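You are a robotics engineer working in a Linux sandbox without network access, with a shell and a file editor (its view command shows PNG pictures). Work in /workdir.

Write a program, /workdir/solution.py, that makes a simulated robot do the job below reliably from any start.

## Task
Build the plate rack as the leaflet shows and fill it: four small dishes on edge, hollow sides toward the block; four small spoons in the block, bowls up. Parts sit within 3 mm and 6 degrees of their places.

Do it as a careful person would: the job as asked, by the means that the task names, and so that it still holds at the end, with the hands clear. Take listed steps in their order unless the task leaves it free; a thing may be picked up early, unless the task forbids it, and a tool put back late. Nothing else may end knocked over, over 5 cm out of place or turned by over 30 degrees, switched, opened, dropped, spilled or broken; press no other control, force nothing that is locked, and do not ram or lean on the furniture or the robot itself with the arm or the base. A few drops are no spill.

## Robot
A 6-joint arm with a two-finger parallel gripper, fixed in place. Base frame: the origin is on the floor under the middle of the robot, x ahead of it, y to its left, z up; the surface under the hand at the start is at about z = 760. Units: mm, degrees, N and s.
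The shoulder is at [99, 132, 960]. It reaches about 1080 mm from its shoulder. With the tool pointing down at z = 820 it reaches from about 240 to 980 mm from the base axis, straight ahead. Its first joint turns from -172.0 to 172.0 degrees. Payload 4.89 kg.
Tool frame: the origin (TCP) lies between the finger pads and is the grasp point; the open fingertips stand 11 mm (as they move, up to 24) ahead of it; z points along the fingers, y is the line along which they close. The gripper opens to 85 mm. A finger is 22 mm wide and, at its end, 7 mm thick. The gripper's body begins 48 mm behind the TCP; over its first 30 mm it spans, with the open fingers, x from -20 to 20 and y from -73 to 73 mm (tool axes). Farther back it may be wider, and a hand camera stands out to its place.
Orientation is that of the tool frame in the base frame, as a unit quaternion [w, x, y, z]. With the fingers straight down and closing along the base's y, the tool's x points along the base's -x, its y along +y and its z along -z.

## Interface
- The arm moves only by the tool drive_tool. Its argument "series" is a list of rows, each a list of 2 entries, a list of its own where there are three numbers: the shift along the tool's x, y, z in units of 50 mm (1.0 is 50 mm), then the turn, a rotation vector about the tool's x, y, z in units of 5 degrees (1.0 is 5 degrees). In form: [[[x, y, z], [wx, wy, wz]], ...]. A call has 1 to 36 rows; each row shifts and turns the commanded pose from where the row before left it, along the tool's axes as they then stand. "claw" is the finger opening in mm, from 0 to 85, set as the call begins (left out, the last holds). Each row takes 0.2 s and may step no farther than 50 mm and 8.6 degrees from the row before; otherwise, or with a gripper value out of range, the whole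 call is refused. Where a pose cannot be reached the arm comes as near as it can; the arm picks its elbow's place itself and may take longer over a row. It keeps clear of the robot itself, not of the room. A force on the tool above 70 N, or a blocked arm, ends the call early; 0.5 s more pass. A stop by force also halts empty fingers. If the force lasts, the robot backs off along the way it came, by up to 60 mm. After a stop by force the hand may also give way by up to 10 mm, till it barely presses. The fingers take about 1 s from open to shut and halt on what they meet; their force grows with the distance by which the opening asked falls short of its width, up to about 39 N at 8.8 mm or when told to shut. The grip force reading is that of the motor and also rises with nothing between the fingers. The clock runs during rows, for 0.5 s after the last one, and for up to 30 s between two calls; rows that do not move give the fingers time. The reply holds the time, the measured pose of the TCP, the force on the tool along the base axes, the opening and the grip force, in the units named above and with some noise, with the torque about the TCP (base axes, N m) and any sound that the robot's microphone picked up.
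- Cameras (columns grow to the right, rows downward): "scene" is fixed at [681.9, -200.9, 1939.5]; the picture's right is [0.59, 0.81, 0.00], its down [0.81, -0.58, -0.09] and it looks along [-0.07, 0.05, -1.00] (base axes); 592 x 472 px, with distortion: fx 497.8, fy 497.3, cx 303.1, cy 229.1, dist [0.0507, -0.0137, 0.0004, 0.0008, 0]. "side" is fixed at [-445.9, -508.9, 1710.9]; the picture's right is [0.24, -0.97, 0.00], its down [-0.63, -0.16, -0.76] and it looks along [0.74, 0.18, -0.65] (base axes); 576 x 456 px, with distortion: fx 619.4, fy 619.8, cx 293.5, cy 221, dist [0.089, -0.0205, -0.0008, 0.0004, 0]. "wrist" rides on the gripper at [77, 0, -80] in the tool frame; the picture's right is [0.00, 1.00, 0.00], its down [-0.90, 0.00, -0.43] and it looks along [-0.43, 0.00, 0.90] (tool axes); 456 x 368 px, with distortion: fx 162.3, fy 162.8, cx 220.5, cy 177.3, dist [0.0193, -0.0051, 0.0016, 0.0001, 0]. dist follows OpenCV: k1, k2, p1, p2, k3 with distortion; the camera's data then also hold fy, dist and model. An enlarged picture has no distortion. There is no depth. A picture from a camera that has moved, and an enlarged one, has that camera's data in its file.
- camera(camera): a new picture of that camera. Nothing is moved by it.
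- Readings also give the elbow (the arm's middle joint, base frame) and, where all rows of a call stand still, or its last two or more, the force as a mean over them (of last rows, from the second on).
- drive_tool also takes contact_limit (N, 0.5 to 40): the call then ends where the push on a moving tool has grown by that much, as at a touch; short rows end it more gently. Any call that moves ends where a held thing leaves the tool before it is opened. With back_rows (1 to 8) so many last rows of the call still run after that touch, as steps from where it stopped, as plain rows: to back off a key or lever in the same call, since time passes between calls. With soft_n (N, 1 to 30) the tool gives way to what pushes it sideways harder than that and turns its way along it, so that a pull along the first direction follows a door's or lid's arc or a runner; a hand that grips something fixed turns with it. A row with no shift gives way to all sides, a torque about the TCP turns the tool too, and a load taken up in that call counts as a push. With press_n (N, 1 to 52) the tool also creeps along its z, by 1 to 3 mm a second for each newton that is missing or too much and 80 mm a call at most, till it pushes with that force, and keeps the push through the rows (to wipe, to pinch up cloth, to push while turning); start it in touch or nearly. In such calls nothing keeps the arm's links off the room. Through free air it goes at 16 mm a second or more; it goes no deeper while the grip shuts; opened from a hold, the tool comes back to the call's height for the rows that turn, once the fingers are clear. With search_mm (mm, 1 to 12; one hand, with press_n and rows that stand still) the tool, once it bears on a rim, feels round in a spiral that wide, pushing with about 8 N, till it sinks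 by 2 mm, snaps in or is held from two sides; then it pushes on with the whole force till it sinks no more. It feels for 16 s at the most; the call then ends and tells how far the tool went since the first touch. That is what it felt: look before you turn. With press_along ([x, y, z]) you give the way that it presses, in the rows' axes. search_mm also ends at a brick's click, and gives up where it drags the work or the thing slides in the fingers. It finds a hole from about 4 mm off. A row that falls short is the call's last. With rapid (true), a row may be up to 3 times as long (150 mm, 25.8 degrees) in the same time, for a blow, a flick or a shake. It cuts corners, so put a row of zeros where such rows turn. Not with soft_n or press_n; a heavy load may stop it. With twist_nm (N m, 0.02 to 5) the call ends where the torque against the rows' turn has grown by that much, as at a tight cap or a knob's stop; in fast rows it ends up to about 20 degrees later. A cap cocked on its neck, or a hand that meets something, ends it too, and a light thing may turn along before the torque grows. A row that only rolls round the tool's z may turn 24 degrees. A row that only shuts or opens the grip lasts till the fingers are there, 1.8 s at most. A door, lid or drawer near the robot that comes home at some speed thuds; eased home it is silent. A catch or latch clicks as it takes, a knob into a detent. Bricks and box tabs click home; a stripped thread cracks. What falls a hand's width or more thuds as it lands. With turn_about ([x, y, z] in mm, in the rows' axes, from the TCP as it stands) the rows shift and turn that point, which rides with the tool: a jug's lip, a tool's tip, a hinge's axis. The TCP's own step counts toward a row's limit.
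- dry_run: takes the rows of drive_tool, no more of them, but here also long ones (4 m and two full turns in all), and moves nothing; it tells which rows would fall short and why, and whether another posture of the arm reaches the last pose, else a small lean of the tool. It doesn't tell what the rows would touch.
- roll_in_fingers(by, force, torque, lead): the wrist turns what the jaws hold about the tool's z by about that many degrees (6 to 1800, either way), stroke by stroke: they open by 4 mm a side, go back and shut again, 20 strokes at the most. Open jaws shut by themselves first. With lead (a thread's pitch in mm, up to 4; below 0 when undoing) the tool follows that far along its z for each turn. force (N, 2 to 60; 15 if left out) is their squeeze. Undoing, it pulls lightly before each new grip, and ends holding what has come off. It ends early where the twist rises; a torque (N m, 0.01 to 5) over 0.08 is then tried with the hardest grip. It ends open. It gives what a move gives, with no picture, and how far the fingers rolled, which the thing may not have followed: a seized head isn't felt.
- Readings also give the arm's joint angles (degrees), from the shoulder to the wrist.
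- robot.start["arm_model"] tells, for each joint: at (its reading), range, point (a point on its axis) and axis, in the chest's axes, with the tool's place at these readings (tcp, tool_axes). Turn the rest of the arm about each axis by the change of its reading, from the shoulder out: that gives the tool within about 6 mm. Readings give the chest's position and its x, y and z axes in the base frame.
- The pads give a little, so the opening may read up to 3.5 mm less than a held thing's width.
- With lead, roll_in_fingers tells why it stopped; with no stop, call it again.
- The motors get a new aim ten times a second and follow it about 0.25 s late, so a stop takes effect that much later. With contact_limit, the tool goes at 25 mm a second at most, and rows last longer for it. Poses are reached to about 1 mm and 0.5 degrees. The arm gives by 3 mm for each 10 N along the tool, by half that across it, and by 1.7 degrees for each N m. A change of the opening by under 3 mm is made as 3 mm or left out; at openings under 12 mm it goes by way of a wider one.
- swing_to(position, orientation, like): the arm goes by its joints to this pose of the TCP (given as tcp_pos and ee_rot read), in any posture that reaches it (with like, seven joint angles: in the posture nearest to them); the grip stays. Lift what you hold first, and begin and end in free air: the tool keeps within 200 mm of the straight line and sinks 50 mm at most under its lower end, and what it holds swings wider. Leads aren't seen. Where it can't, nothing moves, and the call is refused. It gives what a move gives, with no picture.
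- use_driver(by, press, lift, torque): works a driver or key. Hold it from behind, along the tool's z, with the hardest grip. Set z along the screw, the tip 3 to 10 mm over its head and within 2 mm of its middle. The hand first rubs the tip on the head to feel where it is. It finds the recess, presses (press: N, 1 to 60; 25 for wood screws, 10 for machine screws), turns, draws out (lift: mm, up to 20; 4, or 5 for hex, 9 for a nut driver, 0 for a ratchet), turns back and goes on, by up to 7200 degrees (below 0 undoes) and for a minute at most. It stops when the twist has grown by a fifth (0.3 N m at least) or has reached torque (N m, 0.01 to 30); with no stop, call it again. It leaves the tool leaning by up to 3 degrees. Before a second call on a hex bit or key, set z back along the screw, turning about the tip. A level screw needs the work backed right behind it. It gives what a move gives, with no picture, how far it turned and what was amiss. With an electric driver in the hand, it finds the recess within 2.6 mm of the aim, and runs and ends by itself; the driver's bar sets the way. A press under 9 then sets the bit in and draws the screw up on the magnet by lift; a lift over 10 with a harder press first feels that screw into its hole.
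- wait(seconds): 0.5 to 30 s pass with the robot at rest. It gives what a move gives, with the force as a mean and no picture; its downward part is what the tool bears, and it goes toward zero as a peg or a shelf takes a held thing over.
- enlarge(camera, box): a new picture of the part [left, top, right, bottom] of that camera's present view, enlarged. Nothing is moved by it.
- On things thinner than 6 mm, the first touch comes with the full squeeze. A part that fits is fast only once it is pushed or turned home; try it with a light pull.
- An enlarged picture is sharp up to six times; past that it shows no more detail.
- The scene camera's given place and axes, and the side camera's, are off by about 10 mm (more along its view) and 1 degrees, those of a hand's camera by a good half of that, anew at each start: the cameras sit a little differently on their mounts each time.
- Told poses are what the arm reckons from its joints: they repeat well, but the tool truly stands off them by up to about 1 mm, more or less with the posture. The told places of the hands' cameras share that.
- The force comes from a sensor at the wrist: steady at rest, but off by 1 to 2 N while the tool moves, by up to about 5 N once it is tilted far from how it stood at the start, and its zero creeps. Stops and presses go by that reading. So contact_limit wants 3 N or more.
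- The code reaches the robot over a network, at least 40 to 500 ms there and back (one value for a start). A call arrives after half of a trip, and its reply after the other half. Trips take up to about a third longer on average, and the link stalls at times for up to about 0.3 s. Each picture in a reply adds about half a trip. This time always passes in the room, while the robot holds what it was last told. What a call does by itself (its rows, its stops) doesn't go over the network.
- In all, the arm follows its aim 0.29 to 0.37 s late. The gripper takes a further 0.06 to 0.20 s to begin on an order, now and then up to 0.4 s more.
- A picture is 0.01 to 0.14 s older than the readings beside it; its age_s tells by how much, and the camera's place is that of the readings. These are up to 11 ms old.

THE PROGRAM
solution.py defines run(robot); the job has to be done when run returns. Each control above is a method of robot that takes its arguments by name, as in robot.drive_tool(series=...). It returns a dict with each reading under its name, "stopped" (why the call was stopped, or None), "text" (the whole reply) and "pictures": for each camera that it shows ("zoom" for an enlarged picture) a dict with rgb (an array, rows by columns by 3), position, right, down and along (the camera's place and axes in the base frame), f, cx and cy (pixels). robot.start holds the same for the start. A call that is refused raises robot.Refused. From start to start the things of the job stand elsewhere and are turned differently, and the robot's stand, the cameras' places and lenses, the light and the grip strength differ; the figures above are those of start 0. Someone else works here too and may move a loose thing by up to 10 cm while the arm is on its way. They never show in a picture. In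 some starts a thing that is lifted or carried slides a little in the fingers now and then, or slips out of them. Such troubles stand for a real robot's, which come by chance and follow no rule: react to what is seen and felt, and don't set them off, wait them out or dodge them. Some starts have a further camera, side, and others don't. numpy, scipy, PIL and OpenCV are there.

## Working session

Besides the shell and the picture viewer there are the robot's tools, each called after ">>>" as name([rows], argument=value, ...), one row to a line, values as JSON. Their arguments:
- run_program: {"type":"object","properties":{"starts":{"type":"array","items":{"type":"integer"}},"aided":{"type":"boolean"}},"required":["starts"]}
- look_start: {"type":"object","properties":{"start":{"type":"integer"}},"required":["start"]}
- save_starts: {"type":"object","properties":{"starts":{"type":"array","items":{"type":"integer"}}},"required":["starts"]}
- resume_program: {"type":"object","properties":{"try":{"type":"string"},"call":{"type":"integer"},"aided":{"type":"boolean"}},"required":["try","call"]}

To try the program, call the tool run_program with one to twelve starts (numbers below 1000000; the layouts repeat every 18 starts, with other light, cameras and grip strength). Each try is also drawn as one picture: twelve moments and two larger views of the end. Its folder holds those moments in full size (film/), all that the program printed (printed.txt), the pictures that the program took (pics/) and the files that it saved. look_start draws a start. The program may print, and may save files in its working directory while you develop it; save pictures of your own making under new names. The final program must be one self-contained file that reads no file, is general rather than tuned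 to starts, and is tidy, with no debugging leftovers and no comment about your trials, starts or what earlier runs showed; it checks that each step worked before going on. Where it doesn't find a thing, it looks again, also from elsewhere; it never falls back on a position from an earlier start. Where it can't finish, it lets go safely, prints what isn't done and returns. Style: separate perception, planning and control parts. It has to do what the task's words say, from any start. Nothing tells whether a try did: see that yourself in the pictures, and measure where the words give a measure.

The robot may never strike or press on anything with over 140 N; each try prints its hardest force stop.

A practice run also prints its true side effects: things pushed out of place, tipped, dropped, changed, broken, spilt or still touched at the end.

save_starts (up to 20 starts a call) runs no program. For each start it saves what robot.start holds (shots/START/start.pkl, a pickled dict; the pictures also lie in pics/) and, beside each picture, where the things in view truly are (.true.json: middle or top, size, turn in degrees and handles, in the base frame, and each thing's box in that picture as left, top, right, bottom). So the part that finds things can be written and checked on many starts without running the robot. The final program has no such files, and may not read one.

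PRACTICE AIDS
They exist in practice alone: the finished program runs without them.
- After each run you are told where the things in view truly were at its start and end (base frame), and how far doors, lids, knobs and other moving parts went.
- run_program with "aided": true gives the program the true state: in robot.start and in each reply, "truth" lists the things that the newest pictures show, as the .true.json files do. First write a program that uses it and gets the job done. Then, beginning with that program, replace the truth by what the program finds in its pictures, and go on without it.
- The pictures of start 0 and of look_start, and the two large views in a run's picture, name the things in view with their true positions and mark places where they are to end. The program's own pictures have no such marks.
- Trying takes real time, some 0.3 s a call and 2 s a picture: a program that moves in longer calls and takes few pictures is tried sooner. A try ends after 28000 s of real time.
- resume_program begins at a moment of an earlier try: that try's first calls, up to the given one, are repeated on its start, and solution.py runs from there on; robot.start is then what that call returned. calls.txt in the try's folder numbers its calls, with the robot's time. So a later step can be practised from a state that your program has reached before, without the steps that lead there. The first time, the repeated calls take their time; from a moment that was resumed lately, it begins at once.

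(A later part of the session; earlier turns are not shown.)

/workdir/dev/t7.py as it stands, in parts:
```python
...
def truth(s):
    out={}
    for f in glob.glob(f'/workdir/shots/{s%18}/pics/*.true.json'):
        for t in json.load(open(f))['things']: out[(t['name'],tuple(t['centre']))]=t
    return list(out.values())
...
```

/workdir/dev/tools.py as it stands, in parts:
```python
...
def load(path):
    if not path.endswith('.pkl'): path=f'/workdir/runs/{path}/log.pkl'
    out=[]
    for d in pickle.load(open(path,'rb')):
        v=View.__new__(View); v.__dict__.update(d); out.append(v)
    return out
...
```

```bash
cd /workdir; cat dev/mk.sh dev/hooks.py dev/tools.py dev/body10.py; echo ------; cat dev/e6.py
```

```text
#!/bin/bash
# dev/mk.sh experiment.py [state.pkl]
cd /workdir
(cat src/[0-4]*.py dev/hooks.py; [ -n "$2" ] && python3 dev/embed.py $2; cat $1) > solution.py && python3 -c "import solution"


import pickle
np.set_printoptions(precision=2,suppress=True,linewidth=170)
U=unit([-1,-1,0]); V=unit([1,-1,0])
LOG=[]
_look=Camera.look
def look(self,points=None):
    v=_look(self,points); v.clock=self.arm.reading['clock']; v.fits=[]; LOG.append(v); return v
Camera.look=look
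_fit=fit
def fit(views,outline,*a,**k):
    r=_fit(views,outline,*a,**k)
    for v in views:
        if hasattr(v,'fits') and len(v.fits)<40: v.fits.append((outline,r.pose,r.quality))
    return r
def say(a,t=''):
    r=a.reading; print('t%.0f'%r['clock'],t,np.array(r['tcp_pos']),'F',r.get('mean force',r['wrist_force']),'M',r['moment'],'w',r['width'],r['grip_force'],r['stopped'] or '',r.get('sound',''))
def save_log():
    pickle.dump([{k:x for k,x in v.__dict__.items() if k!='slopes'} for v in LOG],open('log.pkl','wb'))
import pickle,glob,json,sys,os,time
for f in sorted(glob.glob('/workdir/src/[0-9]*.py')): exec(compile(open(f).read(),f,'exec'))
np.set_printoptions(precision=2,suppress=True,linewidth=200)
U=unit([-1,-1,0]); V=unit([1,-1,0])
def load(path):
    if not path.endswith('.pkl'): path=f'/workdir/runs/{path}/log.pkl'
    out=[]
    for d in pickle.load(open(path,'rb')):
        v=View.__new__(View); v.__dict__.update(d); out.append(v)
    return out
def draw(v,items=None,scale=1,text=''):
    im=cv2.resize(v.rgb,None,fx=scale,fy=scale,interpolation=cv2.INTER_CUBIC)
    if items is None: items=[f[:2] for f in v.fits[-6:]]; text+=' '+' '.join('%.2f'%f[2] for f in v.fits[-6:])
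    for rows,T in items:
        P=apply(T,rows[:,:3]); side=unit(np.cross(rows[:,3:6]@T[:3,:3].T,P-v.eye[:3,3]))
        for sg in (1,-1):
            Q=P+sg*side*rows[:,6:7]
            for q,h in zip(v.project(Q),v.shows(Q)):
                if np.abs(q).max()<5000: cv2.circle(im,tuple(np.int32(np.round(((q+.5)*scale-.5)*16))),14,(0,255,0) if h else (255,0,0),-1,cv2.LINE_AA,4)
    cv2.putText(im,text,(3,14),0,.45,(255,255,0),1,cv2.LINE_AA)
    return im
def show(ims,path='/workdir/pics/a.png',cols=3):
    h=max(i.shape[0] for i in ims); w=max(i.shape[1] for i in ims); rows=-(-len(ims)//cols); W=np.zeros((rows*h,min(cols,len(ims))*w,3),np.uint8)
    for k,i in enumerate(ims): W[k//cols*h:k//cols*h+i.shape[0],k%cols*w:k%cols*w+i.shape[1]]=i
    cv2.imwrite(path,W[...,::-1])
if __name__=='__main__':
    L=load(sys.argv[1]); sc=float(sys.argv[2]); idx=[int(i) for i in sys.argv[3:]] or range(len(L))
    show([draw(L[i],None,sc,'%d t%.0f'%(i,L[i].clock)) for i in idx],cols=max(1,int(4.2/sc)))
    def look2(C,dist,pts,claw):
        e=-level(C[:3,3]); side=np.cross(UP,e); vs=[]; pl=planner()
        for s in (.25,-.25):
            for lean in (.3,.5,.7,.9,1.2):
                T=cam.pose_for(C[:3,3],dist,-UP+side*s-e*lean,e)
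                if pl.clearance(T,fingers(claw))>20: break
            go(T,claw=claw); vs.append(cam.look(pts))
        return vs
    try:
        for k in range(4):
            C=ds[0]; vs=look2(C,230,DISH.hull(C,5),16)
            f=fit(vs,DISH.outline,C,[3,3,2,2,2,0]); C=f.pose; print('dish',C[:3,3],C[:3,2],f.quality)
            ds.pop(0); pl=planner(); best=[]
            th,ps=[(4.6,3),(4.6,3),(5.3,0),(4.6,3)][k]
            xb=22.65-7.45+113.5*np.tan(np.radians(th))+27*np.tan(np.radians(ps))
            P=B@shift(DIVIDER_ROW[k]+xb,0,0)@turn(UP,ps)@turn(EY,-(th-1))@frame([0,0,70.5],EX,UP)
            for di in range(0,360,15):
                for sd in (1,-1):
                    G=C@rim_grasp(di,48,sd,16); H=frame([0,0,83.4],-sd*EY,-UP)-0; H[:3,3]+=H[:3,2]; T=P@inverse(H)
                    best.append((min(pl.clearance(G)+10,pl.clearance(G@shift(0,0,-70)),pl.clearance(T),pl.clearance(shift(0,0,130)@G),30)-np.abs(kin.posture(G)[0][1:]-kin.posture(T)[0][1:]).sum()/50 if kin.posture(G) and kin.posture(T) else -99,di,sd,G,H))
            sc,di,sd,G,H=max(best,key=lambda b:b[0]); print('grasp',sc,di,sd,kin.posture(G)[0],'xb',xb)
            ds.append(C); go(G@shift(0,0,-40)); ds.pop(); a.move(G@shift(0,0,-20),8); a.settle(G@shift(0,0,-20),[[0,0,24]],.7)
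            hit=a.touch(G,4); a.grip(0); say(a,'gripped')
            a.move(shift(0,0,40)@a.aim,5); a.move(shift(0,0,90)@a.aim,15)
            up=lambda x,h:B@shift(DIVIDER_ROW[k]+x,0,h+70.5)@frame([0,0,0],EX,UP)
            go(up(16,130)@inverse(H),moved_balls(H,DISH.balls))
            v=cam.look(DISH.hull(a.tool@H,8))
            a.move(up(16,122)@inverse(H),8); print(a.touch(up(16,108.5)@inverse(H),4),a.touch(up(26.5,108)@inverse(H),4),a.touch(up(26,6)@inverse(H),5))
            T=P@inverse(H); a.move(shift(0,0,4)@T,3); a.settle(shift(0,0,4)@T,[[0,0,154]],.4); say(a,'leaned'); cam.look(DISH.hull(a.tool@H,8))
            for F in (4,8):
                a.touch(shift(0,0,-4)@T,F); a.follow([a.aim]*2); E=inverse(P)@a.tool@H; print('   off',E[:3,3],rotation_vector(E),'foot',apply(inverse(B)@a.tool@H,[-70.5,0,0])-[DIVIDER_ROW[k],0,0],a.reading.get('mean force'))
                if E[0,3]<1.5: break
            a.grip(12.5); a.move(shift(0,0,40)@a.aim,8); fixed+=placed(DISH,P)
            measure(k+1)
        for k in range(4):
            S=sp[k]; vs=[]
            for s in (.25,-.25):
                go(cam.pose_for(S[:3,3],200,-UP+U*s+V*.1,-V),claw=19); vs.append(cam.look(SPOON.hull(S,8)))
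            f=fit(vs,SPOON.outline,S,[3,3,1.5,.5,1,2]); S=f.pose; print('spoon',S[:3,3],S[:3,0],f.quality)
            G=S@handle_grasp((55,55,60,50)[k],19); H=inverse(G)@S
            go(shift(0,0,25)@G@shift(0,0,-10)); a.move(shift(0,0,10)@G,8); a.settle(shift(0,0,10)@G,[[0,0,24]]); a.touch(G,4); say(a,'at'); print((inverse(G)@a.tool)[:3,3])
            a.grip(0); say(a,'gripped'); H=inverse(a.tool)@S; cam.look(SPOON.hull(a.tool@H,8))
            a.move(shift(0,0,50)@a.aim,8); say(a,'lifted')
            P=frame(apply(K,[SLOT_ROW[k]*-np.sign(K[:3,0]@V),0,SPOON_END]),B[:3,1]*-np.sign(B[:3,1]@V),UP); T=P@inverse(H)
            go(shift(0,0,30)@T,moved_balls(H,SPOON.balls)); a.move(shift(0,0,4)@T,8); a.settle(shift(0,0,4)@T,[apply(H,[-68,0,0])])
            v=cam.look(np.r_[SPOON.hull(a.tool@H,8),BLOCK.hull(K)]); f=fit([v],BLOCK.outline,K,[2,2,0,0,0,1]); print('block',(inverse(K)@f.pose)[:3,3],f.quality)
            v=cam.look(apply(a.tool@H,corners([-80,-20],[-15,15],[-10,10]))); f=fit([v],SPOON.outline,v.tool@H,[1,.5,1,.5,2,.3],about=v.tool@H@shift(-18,0,0)); H2=inverse(v.tool)@f.pose
            print('in hand',apply(inverse(H)@H2,[-68,0,0]),rotation_vector(inverse(H)@H2),f.quality,f.shown)
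            a.touch(shift(0,0,-30)@T,4); a.follow([a.aim]*2); say(a,'down'); print('   depth',T[2,3]-a.tool[2,3]); cam.look(apply(a.tool@H,corners([-80,-20],[-15,15],[-10,10])))
            a.grip(19); say(a,'open'); a.move(a.aim@shift(0,0,-50),8); cam.look(SPOON.hull(shift(0,0,-44)@P,20)); fixed+=placed(SPOON,shift(0,0,-44)@P)
        measure(4)
        for i in range(3): robot.wait(seconds=30)
        measure(4)
    finally: save_log()
------
def run(robot):
    a=Arm(robot); kin=Kinematics(robot.start)
    t=things(robot,'plate rack base')[0]
    B=frame(t['centre'][:2]+[780.],UP,heading(t['yaw']))
    divs=sorted([np.array(t['centre']) for t in things(robot,'wire divider')],key=lambda c:-c@U)
    t=things(robot,'spoon block')[0]; K=frame(np.array(t['centre'])+[0,0,30],UP,heading(t['yaw']+90))
    try:
        a.go(frame(B[:3,3]+[0,0,250]-V*60,-UP,-V),claw=0)
        B=calibrate(a,B)
        print(robot.dry_run(series=[[[0,0,-30],[0,0,0]],[[0,0,0],[0,0,3]]]))
        for k in range(5):
            a.go(frame(B[:3,3]+[0,0,200]+U*50,-UP,-V),claw=20)
            D=frame(divs[k]+[0,0,62],UP,V); vs=[]
            for s in (35,-35):
                a.go(frame(D[:3,3]+[0,0,75]+U*s+V*10,-UP,-V),rest=1); vs.append(a.pic(apply(D,corners([-62,62],[-12,12],[-120,5]))))
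            D,q,n=fit(vs,DIV,D,[3,4,2,3,1,1])
            G=D@turn(EX,-20)@frame([0,0,0],-UP,-EX)@shift(0,0,-6)
            a.go(G@shift(0,0,-30)); a.go(G,step=8,contact_limit=6)
            a.grip(0); H=inverse(a.T)@D
            a.go(shift(0,0,20)@a.aim,step=7)
            a.go(shift(0,0,130)@a.aim,step=30,rest=1)
            v=a.pic(apply(a.T@H,corners([-62,62],[-12,12],[-130,5])))
            D2,q,n=fit([v],DIV,v.tool@H,[3,0.5,2,3,2,.3]); H2=inverse(v.tool)@D2; print('in hand',(inverse(H)@H2)[:3,3],rotation_vector(inverse(H)@H2),q,n)
            P=B@shift(-125+30*k,0,127)@turn(UP,90)
            a.go(shift(0,0,40)@P@inverse(H),rest=1)
            v=a.pic(apply(a.T@H,corners([-62,62],[-12,12],[-130,5])))
            D2,q,n=fit([v],DIV,v.tool@H,[3,0.5,2,3,2,.3]); H2=inverse(v.tool)@D2; print('in hand',(inverse(H)@H2)[:3,3],rotation_vector(inverse(H)@H2),q,n)
            v=a.pic(apply(B,corners([-155,155],[-80,80],[0]))); B,q,n=fit([v],BASE,B,[3,3,0,0,0,1]); print('base',B[:3,3],bearing(B[:3,0]),q)
            P=B@shift(-125+30*k,0,127)@turn(UP,90)
            tips=apply(H,[[58,0,-127],[-58,0,-127]])
            T=P@inverse(H); a.go(shift(0,0,4)@T); a.fine(shift(0,0,4)@T,tips,0.6,4)
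            for i in range(3):
                a.go(shift(0,0,-20)@T,step=2,contact_limit=4+3*i); a.hold(2); a.say('down'); print('   depth',T[2,3]-a.T[2,3])
                if T[2,3]-a.T[2,3]>8: break
            a.grip(14); a.go(a.aim@shift(0,0,-40),step=15); a.go(shift(0,0,40)@a.aim)
        vs=[]
        for s in (40,-40):
            a.go(frame(K[:3,3]+[0,0,120]+U*s+V*20,-UP,-V),rest=1,claw=60); vs.append(a.pic(apply(K,corners([-66,66],[-26,26],[0]))))
        K,q,n=fit(vs,BLOCK,K,[3,3,2,3,3,2]); print('block',K[:3,3],K[:3,2],q)
        G=K@frame([0,0,0],-UP,-EX if K[:3,0]@U>0 else EX)@shift(0,0,4)
        transit(a,kin,G@shift(0,0,-120)); a.go(G@shift(0,0,-30)); a.go(G,step=8,contact_limit=6); a.grip(0); a.say('block gripped'); H=inverse(a.T)@K
        a.go(shift(0,0,130)@a.aim,step=20,rest=3); a.say('lifted')
        P=B@shift(90,0,60)@turn(UP,90)
        if (P@inverse(H))[:3,0]@V>0: P=P@turn(UP,180)
        transit(a,kin,shift(0,0,130)@P@inverse(H)); a.go(shift(0,0,30)@P@inverse(H),rest=1)
        v=a.pic(apply(a.T@H,corners([-62,62],[-22,22],[0])))
        K2,q,n=fit([v],BLOCK,v.tool@H,[3,0.5,2,.5,3,.3]); H2=inverse(v.tool)@K2; print('in hand',(inverse(H)@H2)[:3,3],rotation_vector(inverse(H)@H2),q,n)
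        v=a.pic(apply(B,corners([-155,155],[-80,80],[0]))); B2,q,n=fit([v],BASE,B,[3,3,0,0,0,1]); print('base',B2[:3,3],bearing(B2[:3,0]),q)
        T=P@inverse(H2); a.fine(shift(0,0,16)@T,apply(H2,[[35,0,-60],[-35,0,-60]]),.6)
        for i in range(3):
            a.go(shift(0,0,-5)@T,step=2,contact_limit=5+5*i); a.hold(2); a.say('down'); print('   gap',a.T[2,3]-T[2,3])
            if a.T[2,3]-T[2,3]<1.5: break
        a.grip(60); a.go(shift(0,0,150)@a.aim,rest=1); a.pic(apply(B,corners([-155,155],[-80,80],[0])))
        pickle.dump((a.mount,B,robot.start['arm_model'],robot.start['truth']),open('state.pkl','wb'))
    finally: a.save()
```

```bash
cd /workdir; cat dev/t7.py dev/t8.py dev/t9.py dev/e12.py dev/body11.py | head -300; ls runs
```

```text
exec(open('dev/tools.py').read().split("if __name__")[0])
def truth(s):
    out={}
    for f in glob.glob(f'/workdir/shots/{s%18}/pics/*.true.json'):
        for t in json.load(open(f))['things']: out[(t['name'],tuple(t['centre']))]=t
    return list(out.values())
if __name__=='__main__':
  ims=[]
  for s,i in ((13,3),(13,4),(3,4),(2,4)):
    L=load(f'018_start{s}'); T=truth(s)
    o=min((np.array(t['centre']) for t in T if t['name']=='wire divider'),key=lambda c:c@U)-213*U; o[2]=760
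    F=frame(o+69*U+89*V,UP,U)@SHEET
    xx,yy=np.meshgrid(np.arange(-240,240,.6),np.arange(320,-20,-.6))
    im=sample(L[i].rgb,L[i].project(apply(F,np.dstack([xx,yy,0*xx])))).copy()
    for x in range(-200,201,50):
        for y in range(0,301,50): cv2.circle(im,(int((x+240)/.6),int((320-y)/.6)),2,(0,255,0),-1)
    ims.append(im)
  show(ims,cols=2)
exec(open('dev/t7.py').read().split("if __name__=='__main__':\n  ims")[0])
for s in (13,3,2,9):
    L=load(f'018_start{s}'); T=truth(s)
    o=min((np.array(t['centre']) for t in T if t['name']=='wire divider'),key=lambda c:c@U)-213*U; o[2]=760
    T.append(dict(name='leaf',centre=o+69*U+89*V))
    S=Survey(L,o,680); print('start',s)
    for kind,name,z,turns,n,sp in [(BASE,'plate rack base',780,range(0,180,3),3,[4,4,3,0,0,2]),(LEAFLET,'leaf',760,range(0,360,3),3,[20,5,5,0,0,2]),(DIVIDER,'wire divider',894,range(0,180,5),9,[5,4,3,3,1,2]),(BLOCK,'spoon block',824,range(0,180,5),4,[4,4,4,4,4,3]),(DISH,'small steel dish',786,[0],7,[3,3,3,4,4,0]),(SPOON,'small steel spoon',780,range(0,360,5),8,[4,3,3,0,2,3])]:
        t0=time.time(); c=S.candidates(kind.outline,shift(0,0,z),turns,n); t1=time.time(); out=[]
        for q,P in c:
            vs=[v for v in L if v.shows(apply(P,kind.outline[:,:3])).mean()>.5]
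            f=fit(vs,kind.outline,P,sp,(10,6,4),1.5) if vs else Fit(P,0,0)
            d=min(np.linalg.norm(f.pose[:2,3]-t['centre'][:2]) for t in T if t['name']==name)
            out.append('%.2f/%.2f(%d) d%d'%(q,f.quality,len(vs),d))
        print('  ',kind.name,'%.1f %.1f'%(t1-t0,time.time()-t1),' | '.join(out))
exec(open('dev/tools.py').read().split("if __name__")[0])
st=pickle.load(open('shots/0/start.pkl','rb')); kin=Kinematics(st)
placed=lambda kind,T:[s._replace(pose=T@s.pose) for s in kind.solids]
for u0 in (-106,-7,93):
  for v0 in (550,600,700):
    o=(u0-213)*U+v0*V+[0,0,760]; B=frame(o+[0,0,20]+(-20*V if v0==550 else 0),UP,U)
    bot=Planner(kin,[Solid(shift(o+625*U+151*V+125*UP),(40,40,125),True)]); leaf=Planner(kin,placed(LEAFLET,frame(o+69*U+89*V,UP,U)))
    rest=Planner(kin,[Solid(shift(0,0,668),(3000,3000,100)),Solid(B@shift(-65,0,70),(66,71,71))]+placed(BLOCK,B@shift(90,0,60)@turn(UP,90))+leaf.solids)
    print(u0,v0,end=' ')
    for t in (35,40,45,50,55,60):
        G=handle_grasp(t,19); S=lambda u:frame(o+u*U-46*V+19*UP,UP,V)@G
        print('|',t,'bot %4.0f leaf %3.0f put %4.0f'%(bot.clearance(S(469)),leaf.clearance(S(373)),min(rest.clearance(frame(B[:3,3]+90*U+v*V+(60+68-32)*UP,-V,UP)@G) for v in (-45,45))),end='')
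    print()
def run(robot):
    a=Arm(robot); cam=Camera(a); kin=Kinematics(robot.start); pl=Planner(kin,[])
    p=robot.start['pictures']['scene']; v=View(p,told_eye(p))
    B=Survey([v],v.on_plane(v.centre,shift(0,0,760))[0],650).candidates(BASE.outline,shift(0,0,780),range(0,180,3),1)[0][1]
    T=a.aim.copy(); T[2,3]=1160; a.travel([T],claw=85)
    b0=bearing(B[:3,3])
    for d in np.arange(45,-70,-16):
        h=heading(b0+d); T=frame(h*650+UP*1160,-UP-h*.15,-h)
        a.travel(pl.path(a.aim,T,1160,0))
        pic=robot.enlarge(camera='wrist',box=[70,50,380,300])['pictures']['zoom']
        v=View(pic,told_eye(pic),told_eye(pic)@inverse(HAND_CAMERA),a.opening); v.clock=0; v.fits=[]; LOG.append(v)
    save_log()
    for k in range(2): ds.pop(0); fixed+=placed(DISH,B@shift(DIVIDER_ROW[k]+20,0,0)@frame([0,0,70.5],EX,UP))
    def fine(n):
        vs=[]
        for al,top,x,d in [(V-UP*.45,UP,-95,210),(V-UP*.45-U*.5,UP,-95,210),(-UP+V*.1,V,-90,220),(-UP*.8-U+V*.2,UP,-95,240)]:
            try: go(cam.pose_for(apply(B,[x,0,70]),d,al,top),claw=85); vs.append(cam.look(apply(B,corners([-150,-30],[-78,78],[0,140]))))
            except Mishap as e: print(e)
        print([(t['centre'],t['size'],t['yaw'],t['tilt']) for t in robot.camera(camera='wrist')['truth'] if t['name'] in('small steel dish','wire divider') and t['centre'][2]>800])
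    try:
        fine(2)
        for k in range(4):
            S=sp[k]; vs=[]
            for s in (.25,-.25):
                go(cam.pose_for(S[:3,3],200,-UP+U*s+V*.1,-V),claw=19); vs.append(cam.look(SPOON.hull(S,8)))
            f=fit(vs,SPOON.outline,S,[3,3,1.5,.5,1,2]); S=f.pose; print('spoon',S[:3,3],S[:3,0],f.quality)
            G=S@handle_grasp((55,55,60,50)[k],19); H=inverse(G)@S
            go(shift(0,0,25)@G@shift(0,0,-10)); a.move(shift(0,0,10)@G,8); a.settle(shift(0,0,10)@G,[[0,0,24]]); a.touch(G,4); say(a,'at'); print((inverse(G)@a.tool)[:3,3])
            a.grip(0); say(a,'gripped'); H=inverse(a.tool)@S; cam.look(SPOON.hull(a.tool@H,8))
            a.move(shift(0,0,50)@a.aim,8); say(a,'lifted')
            P=frame(apply(K,[SLOT_ROW[k]*-np.sign(K[:3,0]@V),0,SPOON_END]),B[:3,1]*-np.sign(B[:3,1]@V),UP); T=P@inverse(H)
            go(shift(0,0,30)@T,moved_balls(H,SPOON.balls)); a.move(shift(0,0,4)@T,8); a.settle(shift(0,0,4)@T,[apply(H,[-68,0,0])])
            v=cam.look(np.r_[SPOON.hull(a.tool@H,8),BLOCK.hull(K)]); f=fit([v],BLOCK.outline,K,[2,2,0,0,0,1]); print('block',(inverse(K)@f.pose)[:3,3],f.quality)
            v=cam.look(apply(a.tool@H,corners([-80,-20],[-15,15],[-10,10]))); f=fit([v],SPOON.outline,v.tool@H,[1,.5,1,.5,2,.3],about=v.tool@H@shift(-18,0,0)); H2=inverse(v.tool)@f.pose
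            print('in hand',apply(inverse(H)@H2,[-68,0,0]),rotation_vector(inverse(H)@H2),f.quality,f.shown)
            a.touch(shift(0,0,-30)@T,4); a.follow([a.aim]*2); say(a,'down'); print('   depth',T[2,3]-a.tool[2,3]); cam.look(apply(a.tool@H,corners([-80,-20],[-15,15],[-10,10])))
            a.grip(19); say(a,'open'); a.move(a.aim@shift(0,0,-50),8); cam.look(SPOON.hull(shift(0,0,-44)@P,20)); fixed+=placed(SPOON,shift(0,0,-44)@P)
        fine(2)
    finally: save_log()
002_start0
003_start14
004_start9
005_start0
006_start0
007_start0
008_start0
008_start12
008_start6
009_start12
009_start6
010_start0
010_start3
010_start6
011_start6
012_start6
013_start6
014_start6
015_start6
016_start6
017_start6
018_start12
018_start13
018_start16
018_start2
018_start3
018_start9
```

View /workdir/start0/pics/000_scene.png

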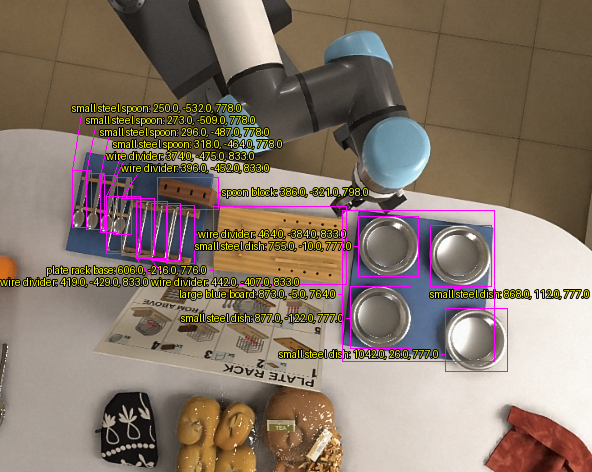

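View /workdir/start0/pics/000_wrist.png

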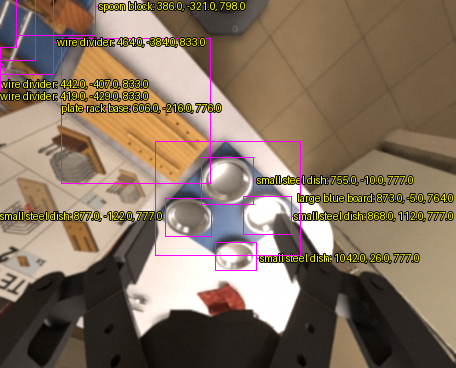

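```bash
cd /workdir; ls -t pics | head -50; cat runs/017_start6/printed.txt | head -80; cat dev/head.py
```

```text
a.png
b.png
o2.png
o1.png
m2.png
m1.png
m0.png
no route 73.42563728030623 -inf
no route 73.42563728030623 -inf
[([513.0, -265.0, 831.0], [6.0, 124.0, 130.0], -135.0, 0), ([534.0, -244.0, 831.0], [6.0, 124.0, 130.0], -135.0, 0), ([553.0, -225.0, 831.0], [6.0, 124.0, 130.0], -135.0, 3), ([579.0, -200.0, 831.0], [6.0, 124.0, 130.0], -135.0, 3), ([600.0, -179.0, 831.0], [6.0, 124.0, 130.0], -135.0, 3), ([568.0, -209.0, 849.0], [141.0, 141.0, 18.0], -37.0, 84), ([590.0, -188.0, 849.0], [141.0, 141.0, 18.0], -38.0, 84)]
spoon [ 211.72 -498.94  780.47] [ 0.71 -0.7   0.  ] 0.8801361930834796
t453 at [ 207.1 -494.8  798.1] F [0.0, -1.6, -1.2] M [0.18, 0.26, 0.02] w 18.9 0.0 stopped in row 4: the force on the tool changed by as much as was asked; the commanded pose now lies on the row's line, as far along as the tool got 
[ 2.24 -0.33 -1.37]
t456 gripped [ 207.2 -494.8  798.1] F [0.3, -1.09, -1.61] M [0.15, 0.25, 0.05] w 10.5 43.5  
t459 lifted [ 207.  -494.5  847.9] F [0.3, -1.0, -2.8] M [0.24, 0.34, 0.01] w 10.5 44.3  
block [-0.67 -0.14  0.  ] 0.7701966915354586
in hand [-67.88  -0.11  -1.19] [ 0.   -0.95  0.02] 0.7898449552589727 20
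t476 down [ 464.8 -352.4  872.8] F [-0.89, 0.9, 1.15] M [0.02, -0.07, -0.05] w 10.5 44.1  
   depth 29.63795214647496
t479 open [ 464.8 -352.4  872.8] F [-0.85, 0.88, 1.41] M [0.05, -0.07, -0.02] w 19.2 0.0  
spoon [ 189.04 -521.64  780.34] [ 0.71 -0.71 -0.  ] 0.8996285981091195
t506 at [ 184.8 -518.5  795.7] F [0.3, -0.9, -1.8] M [0.16, 0.29, 0.05] w 19.2 0.0  
[-0.15 -0.78 -0.78]
t508 gripped [ 184.8 -518.5  795.8] F [0.39, -1.07, -1.5] M [0.17, 0.26, 0.05] w 10.5 43.5  
t511 lifted [ 184.8 -518.3  845.3] F [0.3, -1.3, -2.7] M [0.24, 0.33, -0.01] w 10.5 43.4  
block [-0.47 -0.01  0.  ] 0.6510583604531786
in hand [-67.83  -0.52  -1.23] [-0.   -1.01  0.09] 0.7571284363434158 20
t527 down [ 444.2 -332.5  873.9] F [-0.95, 1.06, 1.2] M [0.05, -0.09, -0.02] w 10.5 43.4  
   depth 29.35350898260424
t530 open [ 444.3 -332.5  873.9] F [-0.87, 1.01, 1.43] M [0.04, -0.07, -0.03] w 19.2 0.1  
spoon [ 166.28 -544.19  781.04] [ 0.71 -0.7   0.  ] 0.8798892364283266
t551 at [ 162.5 -540.9  794.1] F [0.5, -1.1, -1.7] M [0.16, 0.29, 0.06] w 19.2 0.2  
[-0.06 -0.34  0.25]
t554 gripped [ 162.5 -540.9  794.1] F [0.34, -1.09, -1.81] M [0.18, 0.29, 0.04] w 10.5 43.8  
t557 lifted [ 162.9 -540.7  844.1] F [0.2, -0.9, -2.9] M [0.24, 0.39, 0.0] w 10.5 43.6  
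block [-0.49 -0.14  0.  ] 0.5678253116039541
in hand [-67.78  -0.37  -1.48] [ 0.   -1.22  0.06] 0.7527135247058439 20
t569 down [ 425.3 -312.9  902.6] F [-0.53, 0.49, 1.35] M [0.04, -0.08, -0.03] w 10.5 44.1  
   depth 0.8882588306810248
t572 open [ 425.3 -312.9  902.6] F [-0.59, 0.61, 1.04] M [0.04, -0.06, -0.04] w 19.2 0.1  
spoon [ 144.93 -564.66  780.03] [ 0.59 -0.81 -0.  ] 0.9041965564376349
t594 at [ 140.5 -558.7  796.9] F [0.0, -1.4, -1.4] M [0.2, 0.19, 0.01] w 19.2 0.0  
[ 0.22 -0.05  0.06]
t597 gripped [ 140.5 -558.7  797. ] F [0.13, -1.39, -1.39] M [0.2, 0.21, 0.04] w 10.5 44.3  
t600 lifted [ 140.6 -558.8  847. ] F [0.0, -1.2, -2.5] M [0.27, 0.26, -0.01] w 10.5 43.6  
block [-0.73 -0.15  0.  ] 0.4932959457500164
in hand [-67.82  -0.14  -0.84] [-0.   -0.7   0.02] 0.8787108653675112 20
t614 down [ 402.1 -289.   870.9] F [-0.87, 1.22, 1.09] M [0.03, -0.05, -0.05] w 10.5 43.6  
   depth 30.142434597897136
t617 open [ 402.1 -289.   870.9] F [-0.65, 1.3, 1.26] M [0.01, -0.03, -0.08] w 19.2 0.0  
no route 24.864296937989053 -inf
no route 24.864296937989053 -inf
no route 74.33021832079602 -26.04953870136195
[([513.0, -265.0, 831.0], [6.0, 124.0, 130.0], -135.0, 0), ([534.0, -244.0, 831.0], [6.0, 124.0, 130.0], -135.0, 0), ([553.0, -225.0, 831.0], [6.0, 124.0, 130.0], -135.0, 3), ([579.0, -200.0, 831.0], [6.0, 124.0, 130.0], -135.0, 3), ([600.0, -179.0, 831.0], [6.0, 124.0, 130.0], -135.0, 3), ([568.0, -209.0, 849.0], [141.0, 141.0, 18.0], -37.0, 84), ([590.0, -188.0, 849.0], [141.0, 141.0, 18.0], -38.0, 84)]
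def placed(kind,T): return [s._replace(pose=T@s.pose) for s in kind.solids]
def run(robot):
    a=Arm(robot); cam=Camera(a); cam.mount=MOUNT; B=B0; st=dict(robot.start); st['arm_model']=MODEL; kin=Kinematics(st)
    get=lambda n:[np.array(t['centre']) for t in TRUTH if t['name']==n]
    ds=[pose(place=c+[0,0,9]) for c in sorted(get('small steel dish'),key=lambda c:np.hypot(*c[:2]))]
    sp=[frame(c,UP,V) for c in sorted(get('small steel spoon'),key=lambda c:c@U)]
    o=min(get('wire divider'),key=lambda c:c@U)-213*U; o[2]=760
    fixed=[Solid(shift(0,0,668),(3000,3000,100))]+placed(LEAFLET,frame(o+69*U+89*V,UP,U))+placed(BASE,B)+[Solid(shift(o+625*U+151*V+125*UP),(40,40,125),True)]
    for x in DIVIDER_ROW: fixed+=placed(DIVIDER,B@shift(x,0,113)@turn(UP,90))
    K=B@shift(90,0,60)@turn(UP,90); fixed+=placed(BLOCK,K)
    def planner(): return Planner(kin,fixed+[s for d in ds for s in placed(DISH,d)])
    def go(T,held=np.zeros((0,4)),**kw):
        for r in planner().routes(a.aim,T,np.r_[fingers(max(a.opening,kw.get('claw',0))),held]):
            if a.can_follow(r): return a.travel(r,**kw)
            print('dry run refused',robot.dry_run(series=a.rows(r[:36]))['text'],len(r),kin.posture(r[-1])[0]); break
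        raise Mishap('no route %s %s'%(planner().clearance(a.aim),planner().clearance(T)))
    def measure(k):
        vs=[]
        for s in (-1,1):
            go(cam.pose_for(apply(B,[-65,0,90]),230,-UP+V*.5+U*.3*s,-V)); vs.append(cam.look(apply(B,corners([-155,155],[-78,78],[0,140]))))
        B2=fit(vs,BASE.outline,B,[3,3,0,0,0,1]); print('base',(inverse(B)@B2.pose)[:3,3],B2.quality)
        for x in DIVIDER_ROW:
            P=B2.pose@shift(x,0,113)@turn(UP,90); f=fit(vs,DIVIDER.outline,P,[.5,.3,.3,3,.1,.2],about=P@shift(0,0,-120)); print(' div %.1f'%(apply(inverse(B2.pose)@f.pose,[0,0,0])[0]-x),end='')
        for i in range(k):
            P=frame(apply(B2.pose,[DIVIDER_ROW[i]+22.65,0,70.5]),B[:3,0],UP); f=fit(vs,DISH.outline,P@shift(0,0,-2),[1,1,3,2,4,0]); E=inverse(P)@f.pose
            print(' dish',apply(E,[0,0,-9])+[0,0,9],rotation_vector(E),round(f.quality,2))
```

```bash
cd /workdir; cat > dev/t10.py <<'E'
exec(open('dev/t7.py').read().split("if __name__=='__main__':\n  ims")[0])
for s in range(18):
    T=truth(s); st=pickle.load(open(f'shots/{s}/start.pkl','rb'))
    o=min((np.array(t['centre']) for t in T if t['name']=='wire divider'),key=lambda c:c@U)-213*U; o[2]=760
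    f=lambda t:'(%d,%d)'%((t['centre']-o)@U,(t['centre']-o)@V)
    b=[t for t in T if t['name']=='plate rack base'][0]
    print(s,'o',o[:2].round(),'robot(%d,%d)'%(-o@U,-o@V),'base',f(b),b['yaw'],'block',[f(t)+' %d %s'%(t['yaw'],t.get('tilt')) for t in T if t['name']=='spoon block'],'dishes',[f(t) for t in T if t['name']=='small steel dish'],list(st['pictures']))
print(T[0]); print(set(t['name'] for t in T))
E
python3 dev/t10.py
```

```text
0 o [ 615. -233.] robot(269,-599) base (-6,-18) -131.0 block ['(223,-99) -48 0'] dishes ['(-423,-65)', '(-257,-58)', '(-485,118)', '(-264,106)'] ['scene', 'wrist', 'side']
1 o [ 545. -233.] robot(220,-550) base (-4,-20) -138.0 block ['(269,-123) -45 0'] dishes ['(-429,-67)', '(-265,-43)', '(-488,148)', '(-290,121)'] ['scene', 'wrist', 'side']
2 o [ 545. -233.] robot(220,-550) base (-9,-35) -144.0 block ['(269,-123) -45 0'] dishes ['(-429,-67)', '(-262,-67)', '(-497,153)', '(-268,176)'] ['scene', 'wrist', 'side']
3 o [ 545. -233.] robot(220,-550) base (0,0) -135.0 block ['(157,-129) -66 6'] dishes ['(-436,-60)', '(-271,-57)', '(-452,171)', '(-269,144)'] ['scene', 'wrist', 'side']
4 o [ 651. -339.] robot(220,-700) base (0,0) -135.0 block ['(82,-143) 101 0'] dishes ['(-449,-60)', '(-283,-66)', '(-494,119)', '(-293,140)'] ['scene', 'wrist', 'side']
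5 o [ 651. -339.] robot(220,-700) base (-1,-12) -137.0 block ['(245,-135) 162 0'] dishes ['(-443,-50)', '(-278,-47)', '(-446,115)', '(-270,200)'] ['scene', 'wrist', 'side']
6 o [ 509. -269.] robot(169,-550) base (0,0) -135.0 block ['(95,-137) 110 0'] dishes ['(-423,-60)', '(-257,-60)', '(-460,147)', '(-248,161)'] ['scene', 'wrist', 'side']
7 o [ 580. -269.] robot(219,-600) base (0,0) -135.0 block ['(231,-142) -64 0'] dishes ['(-440,-55)', '(-274,-70)', '(-450,178)', '(-260,94)'] ['scene', 'wrist', 'side']
8 o [ 615. -163.] robot(319,-550) base (0,0) -135.0 block ['(87,-126) -38 0'] dishes ['(-432,-57)', '(-267,-58)', '(-485,134)', '(-265,106)'] ['scene', 'wrist', 'side']
9 o [ 686. -304.] robot(269,-700) base (0,0) -135.0 block ['(-55,-145) 96 0'] dishes ['(-414,-94)', '(-250,-79)', '(-513,100)', '(-264,85)'] ['scene', 'wrist', 'side']
10 o [ 509. -269.] robot(169,-550) base (0,0) -135.0 block ['(56,-146) 169 0'] dishes ['(-450,-47)', '(-285,-64)', '(-458,129)', '(-269,100)'] ['scene', 'wrist', 'side']
11 o [ 615. -233.] robot(269,-599) base (-4,-7) -136.0 block ['(172,-125) 132 7'] dishes ['(-427,-57)', '(-261,-53)', '(-482,127)', '(-277,158)'] ['scene', 'wrist', 'side']
12 o [ 474. -304.] robot(119,-550) base (-7,-38) -130.0 block ['(237,-126) -36 0'] dishes ['(-450,-35)', '(-284,-38)', '(-445,143)', '(-281,126)'] ['scene', 'wrist', 'side']
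13 o [ 651. -269.] robot(269,-650) base (-7,-25) -140.0 block ['(275,-139) -90 0'] dishes ['(-457,-55)', '(-291,-72)', '(-499,137)', '(-274,93)'] ['scene', 'wrist', 'side']
14 o [ 580. -269.] robot(219,-600) base (1,-10) -138.0 block ['(212,-137) -40 0'] dishes ['(-426,-79)', '(-261,-67)', '(-508,96)', '(-274,98)'] ['scene', 'wrist', 'side']
15 o [ 651. -269.] robot(269,-650) base (7,-22) -136.0 block ['(269,-123) -45 0'] dishes ['(-424,-61)', '(-257,-61)', '(-446,148)', '(-257,104)'] ['scene', 'wrist', 'side']
16 o [ 651. -339.] robot(220,-700) base (12,-23) -134.0 block ['(269,-123) -45 0'] dishes ['(-441,-48)', '(-276,-72)', '(-417,115)', '(-246,182)'] ['scene', 'wrist', 'side']
17 o [ 545. -304.] robot(169,-600) base (-1,-11) -133.0 block ['(269,-123) -45 0'] dishes ['(-419,-60)', '(-254,-55)', '(-512,135)', '(-258,109)'] ['scene', 'wrist', 'side']
{'name': 'plate rack base', 'centre': [538.0, -295.0, 776.0], 'size': [300.0, 150.0, 32.0], 'yaw': -133.0, 'tilt': 0, 'foot_top_z': [760.0, 792.0], 'box': [196, 170, 344, 266]}
{'plate rack base', 'small steel dish', 'wire divider', 'small steel spoon', 'plate rack leaflet', 'spoon block'}
```

```bash
cd /workdir; ls runs/002_start0 runs/002_start0/pics runs/003_start14/pics runs/004_start9/pics | head -80; python3 dev/t7.py
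```

```text
runs/002_start0:
calls.txt
film
film.png
pics
printed.txt
solution.py

runs/002_start0/pics:
000_scene.json
000_scene.png
000_side.json
000_side.png
000_wrist.json
000_wrist.png
001_zoom.json
001_zoom.png
002_zoom.json
002_zoom.png
003_zoom.json
003_zoom.png
004_zoom.json
004_zoom.png
005_zoom.json
005_zoom.png
006_zoom.json
006_zoom.png
007_zoom.json
007_zoom.png

runs/003_start14/pics:
000_scene.json
000_scene.png
000_side.json
000_side.png
000_wrist.json
000_wrist.png
001_zoom.json
001_zoom.png
002_zoom.json
002_zoom.png
003_zoom.json
003_zoom.png
004_zoom.json
004_zoom.png
005_zoom.json
005_zoom.png
006_zoom.json
006_zoom.png
007_zoom.json
007_zoom.png
008_zoom.json
008_zoom.png

runs/004_start9/pics:
000_scene.json
000_scene.png
000_side.json
000_side.png
000_wrist.json
000_wrist.png
```

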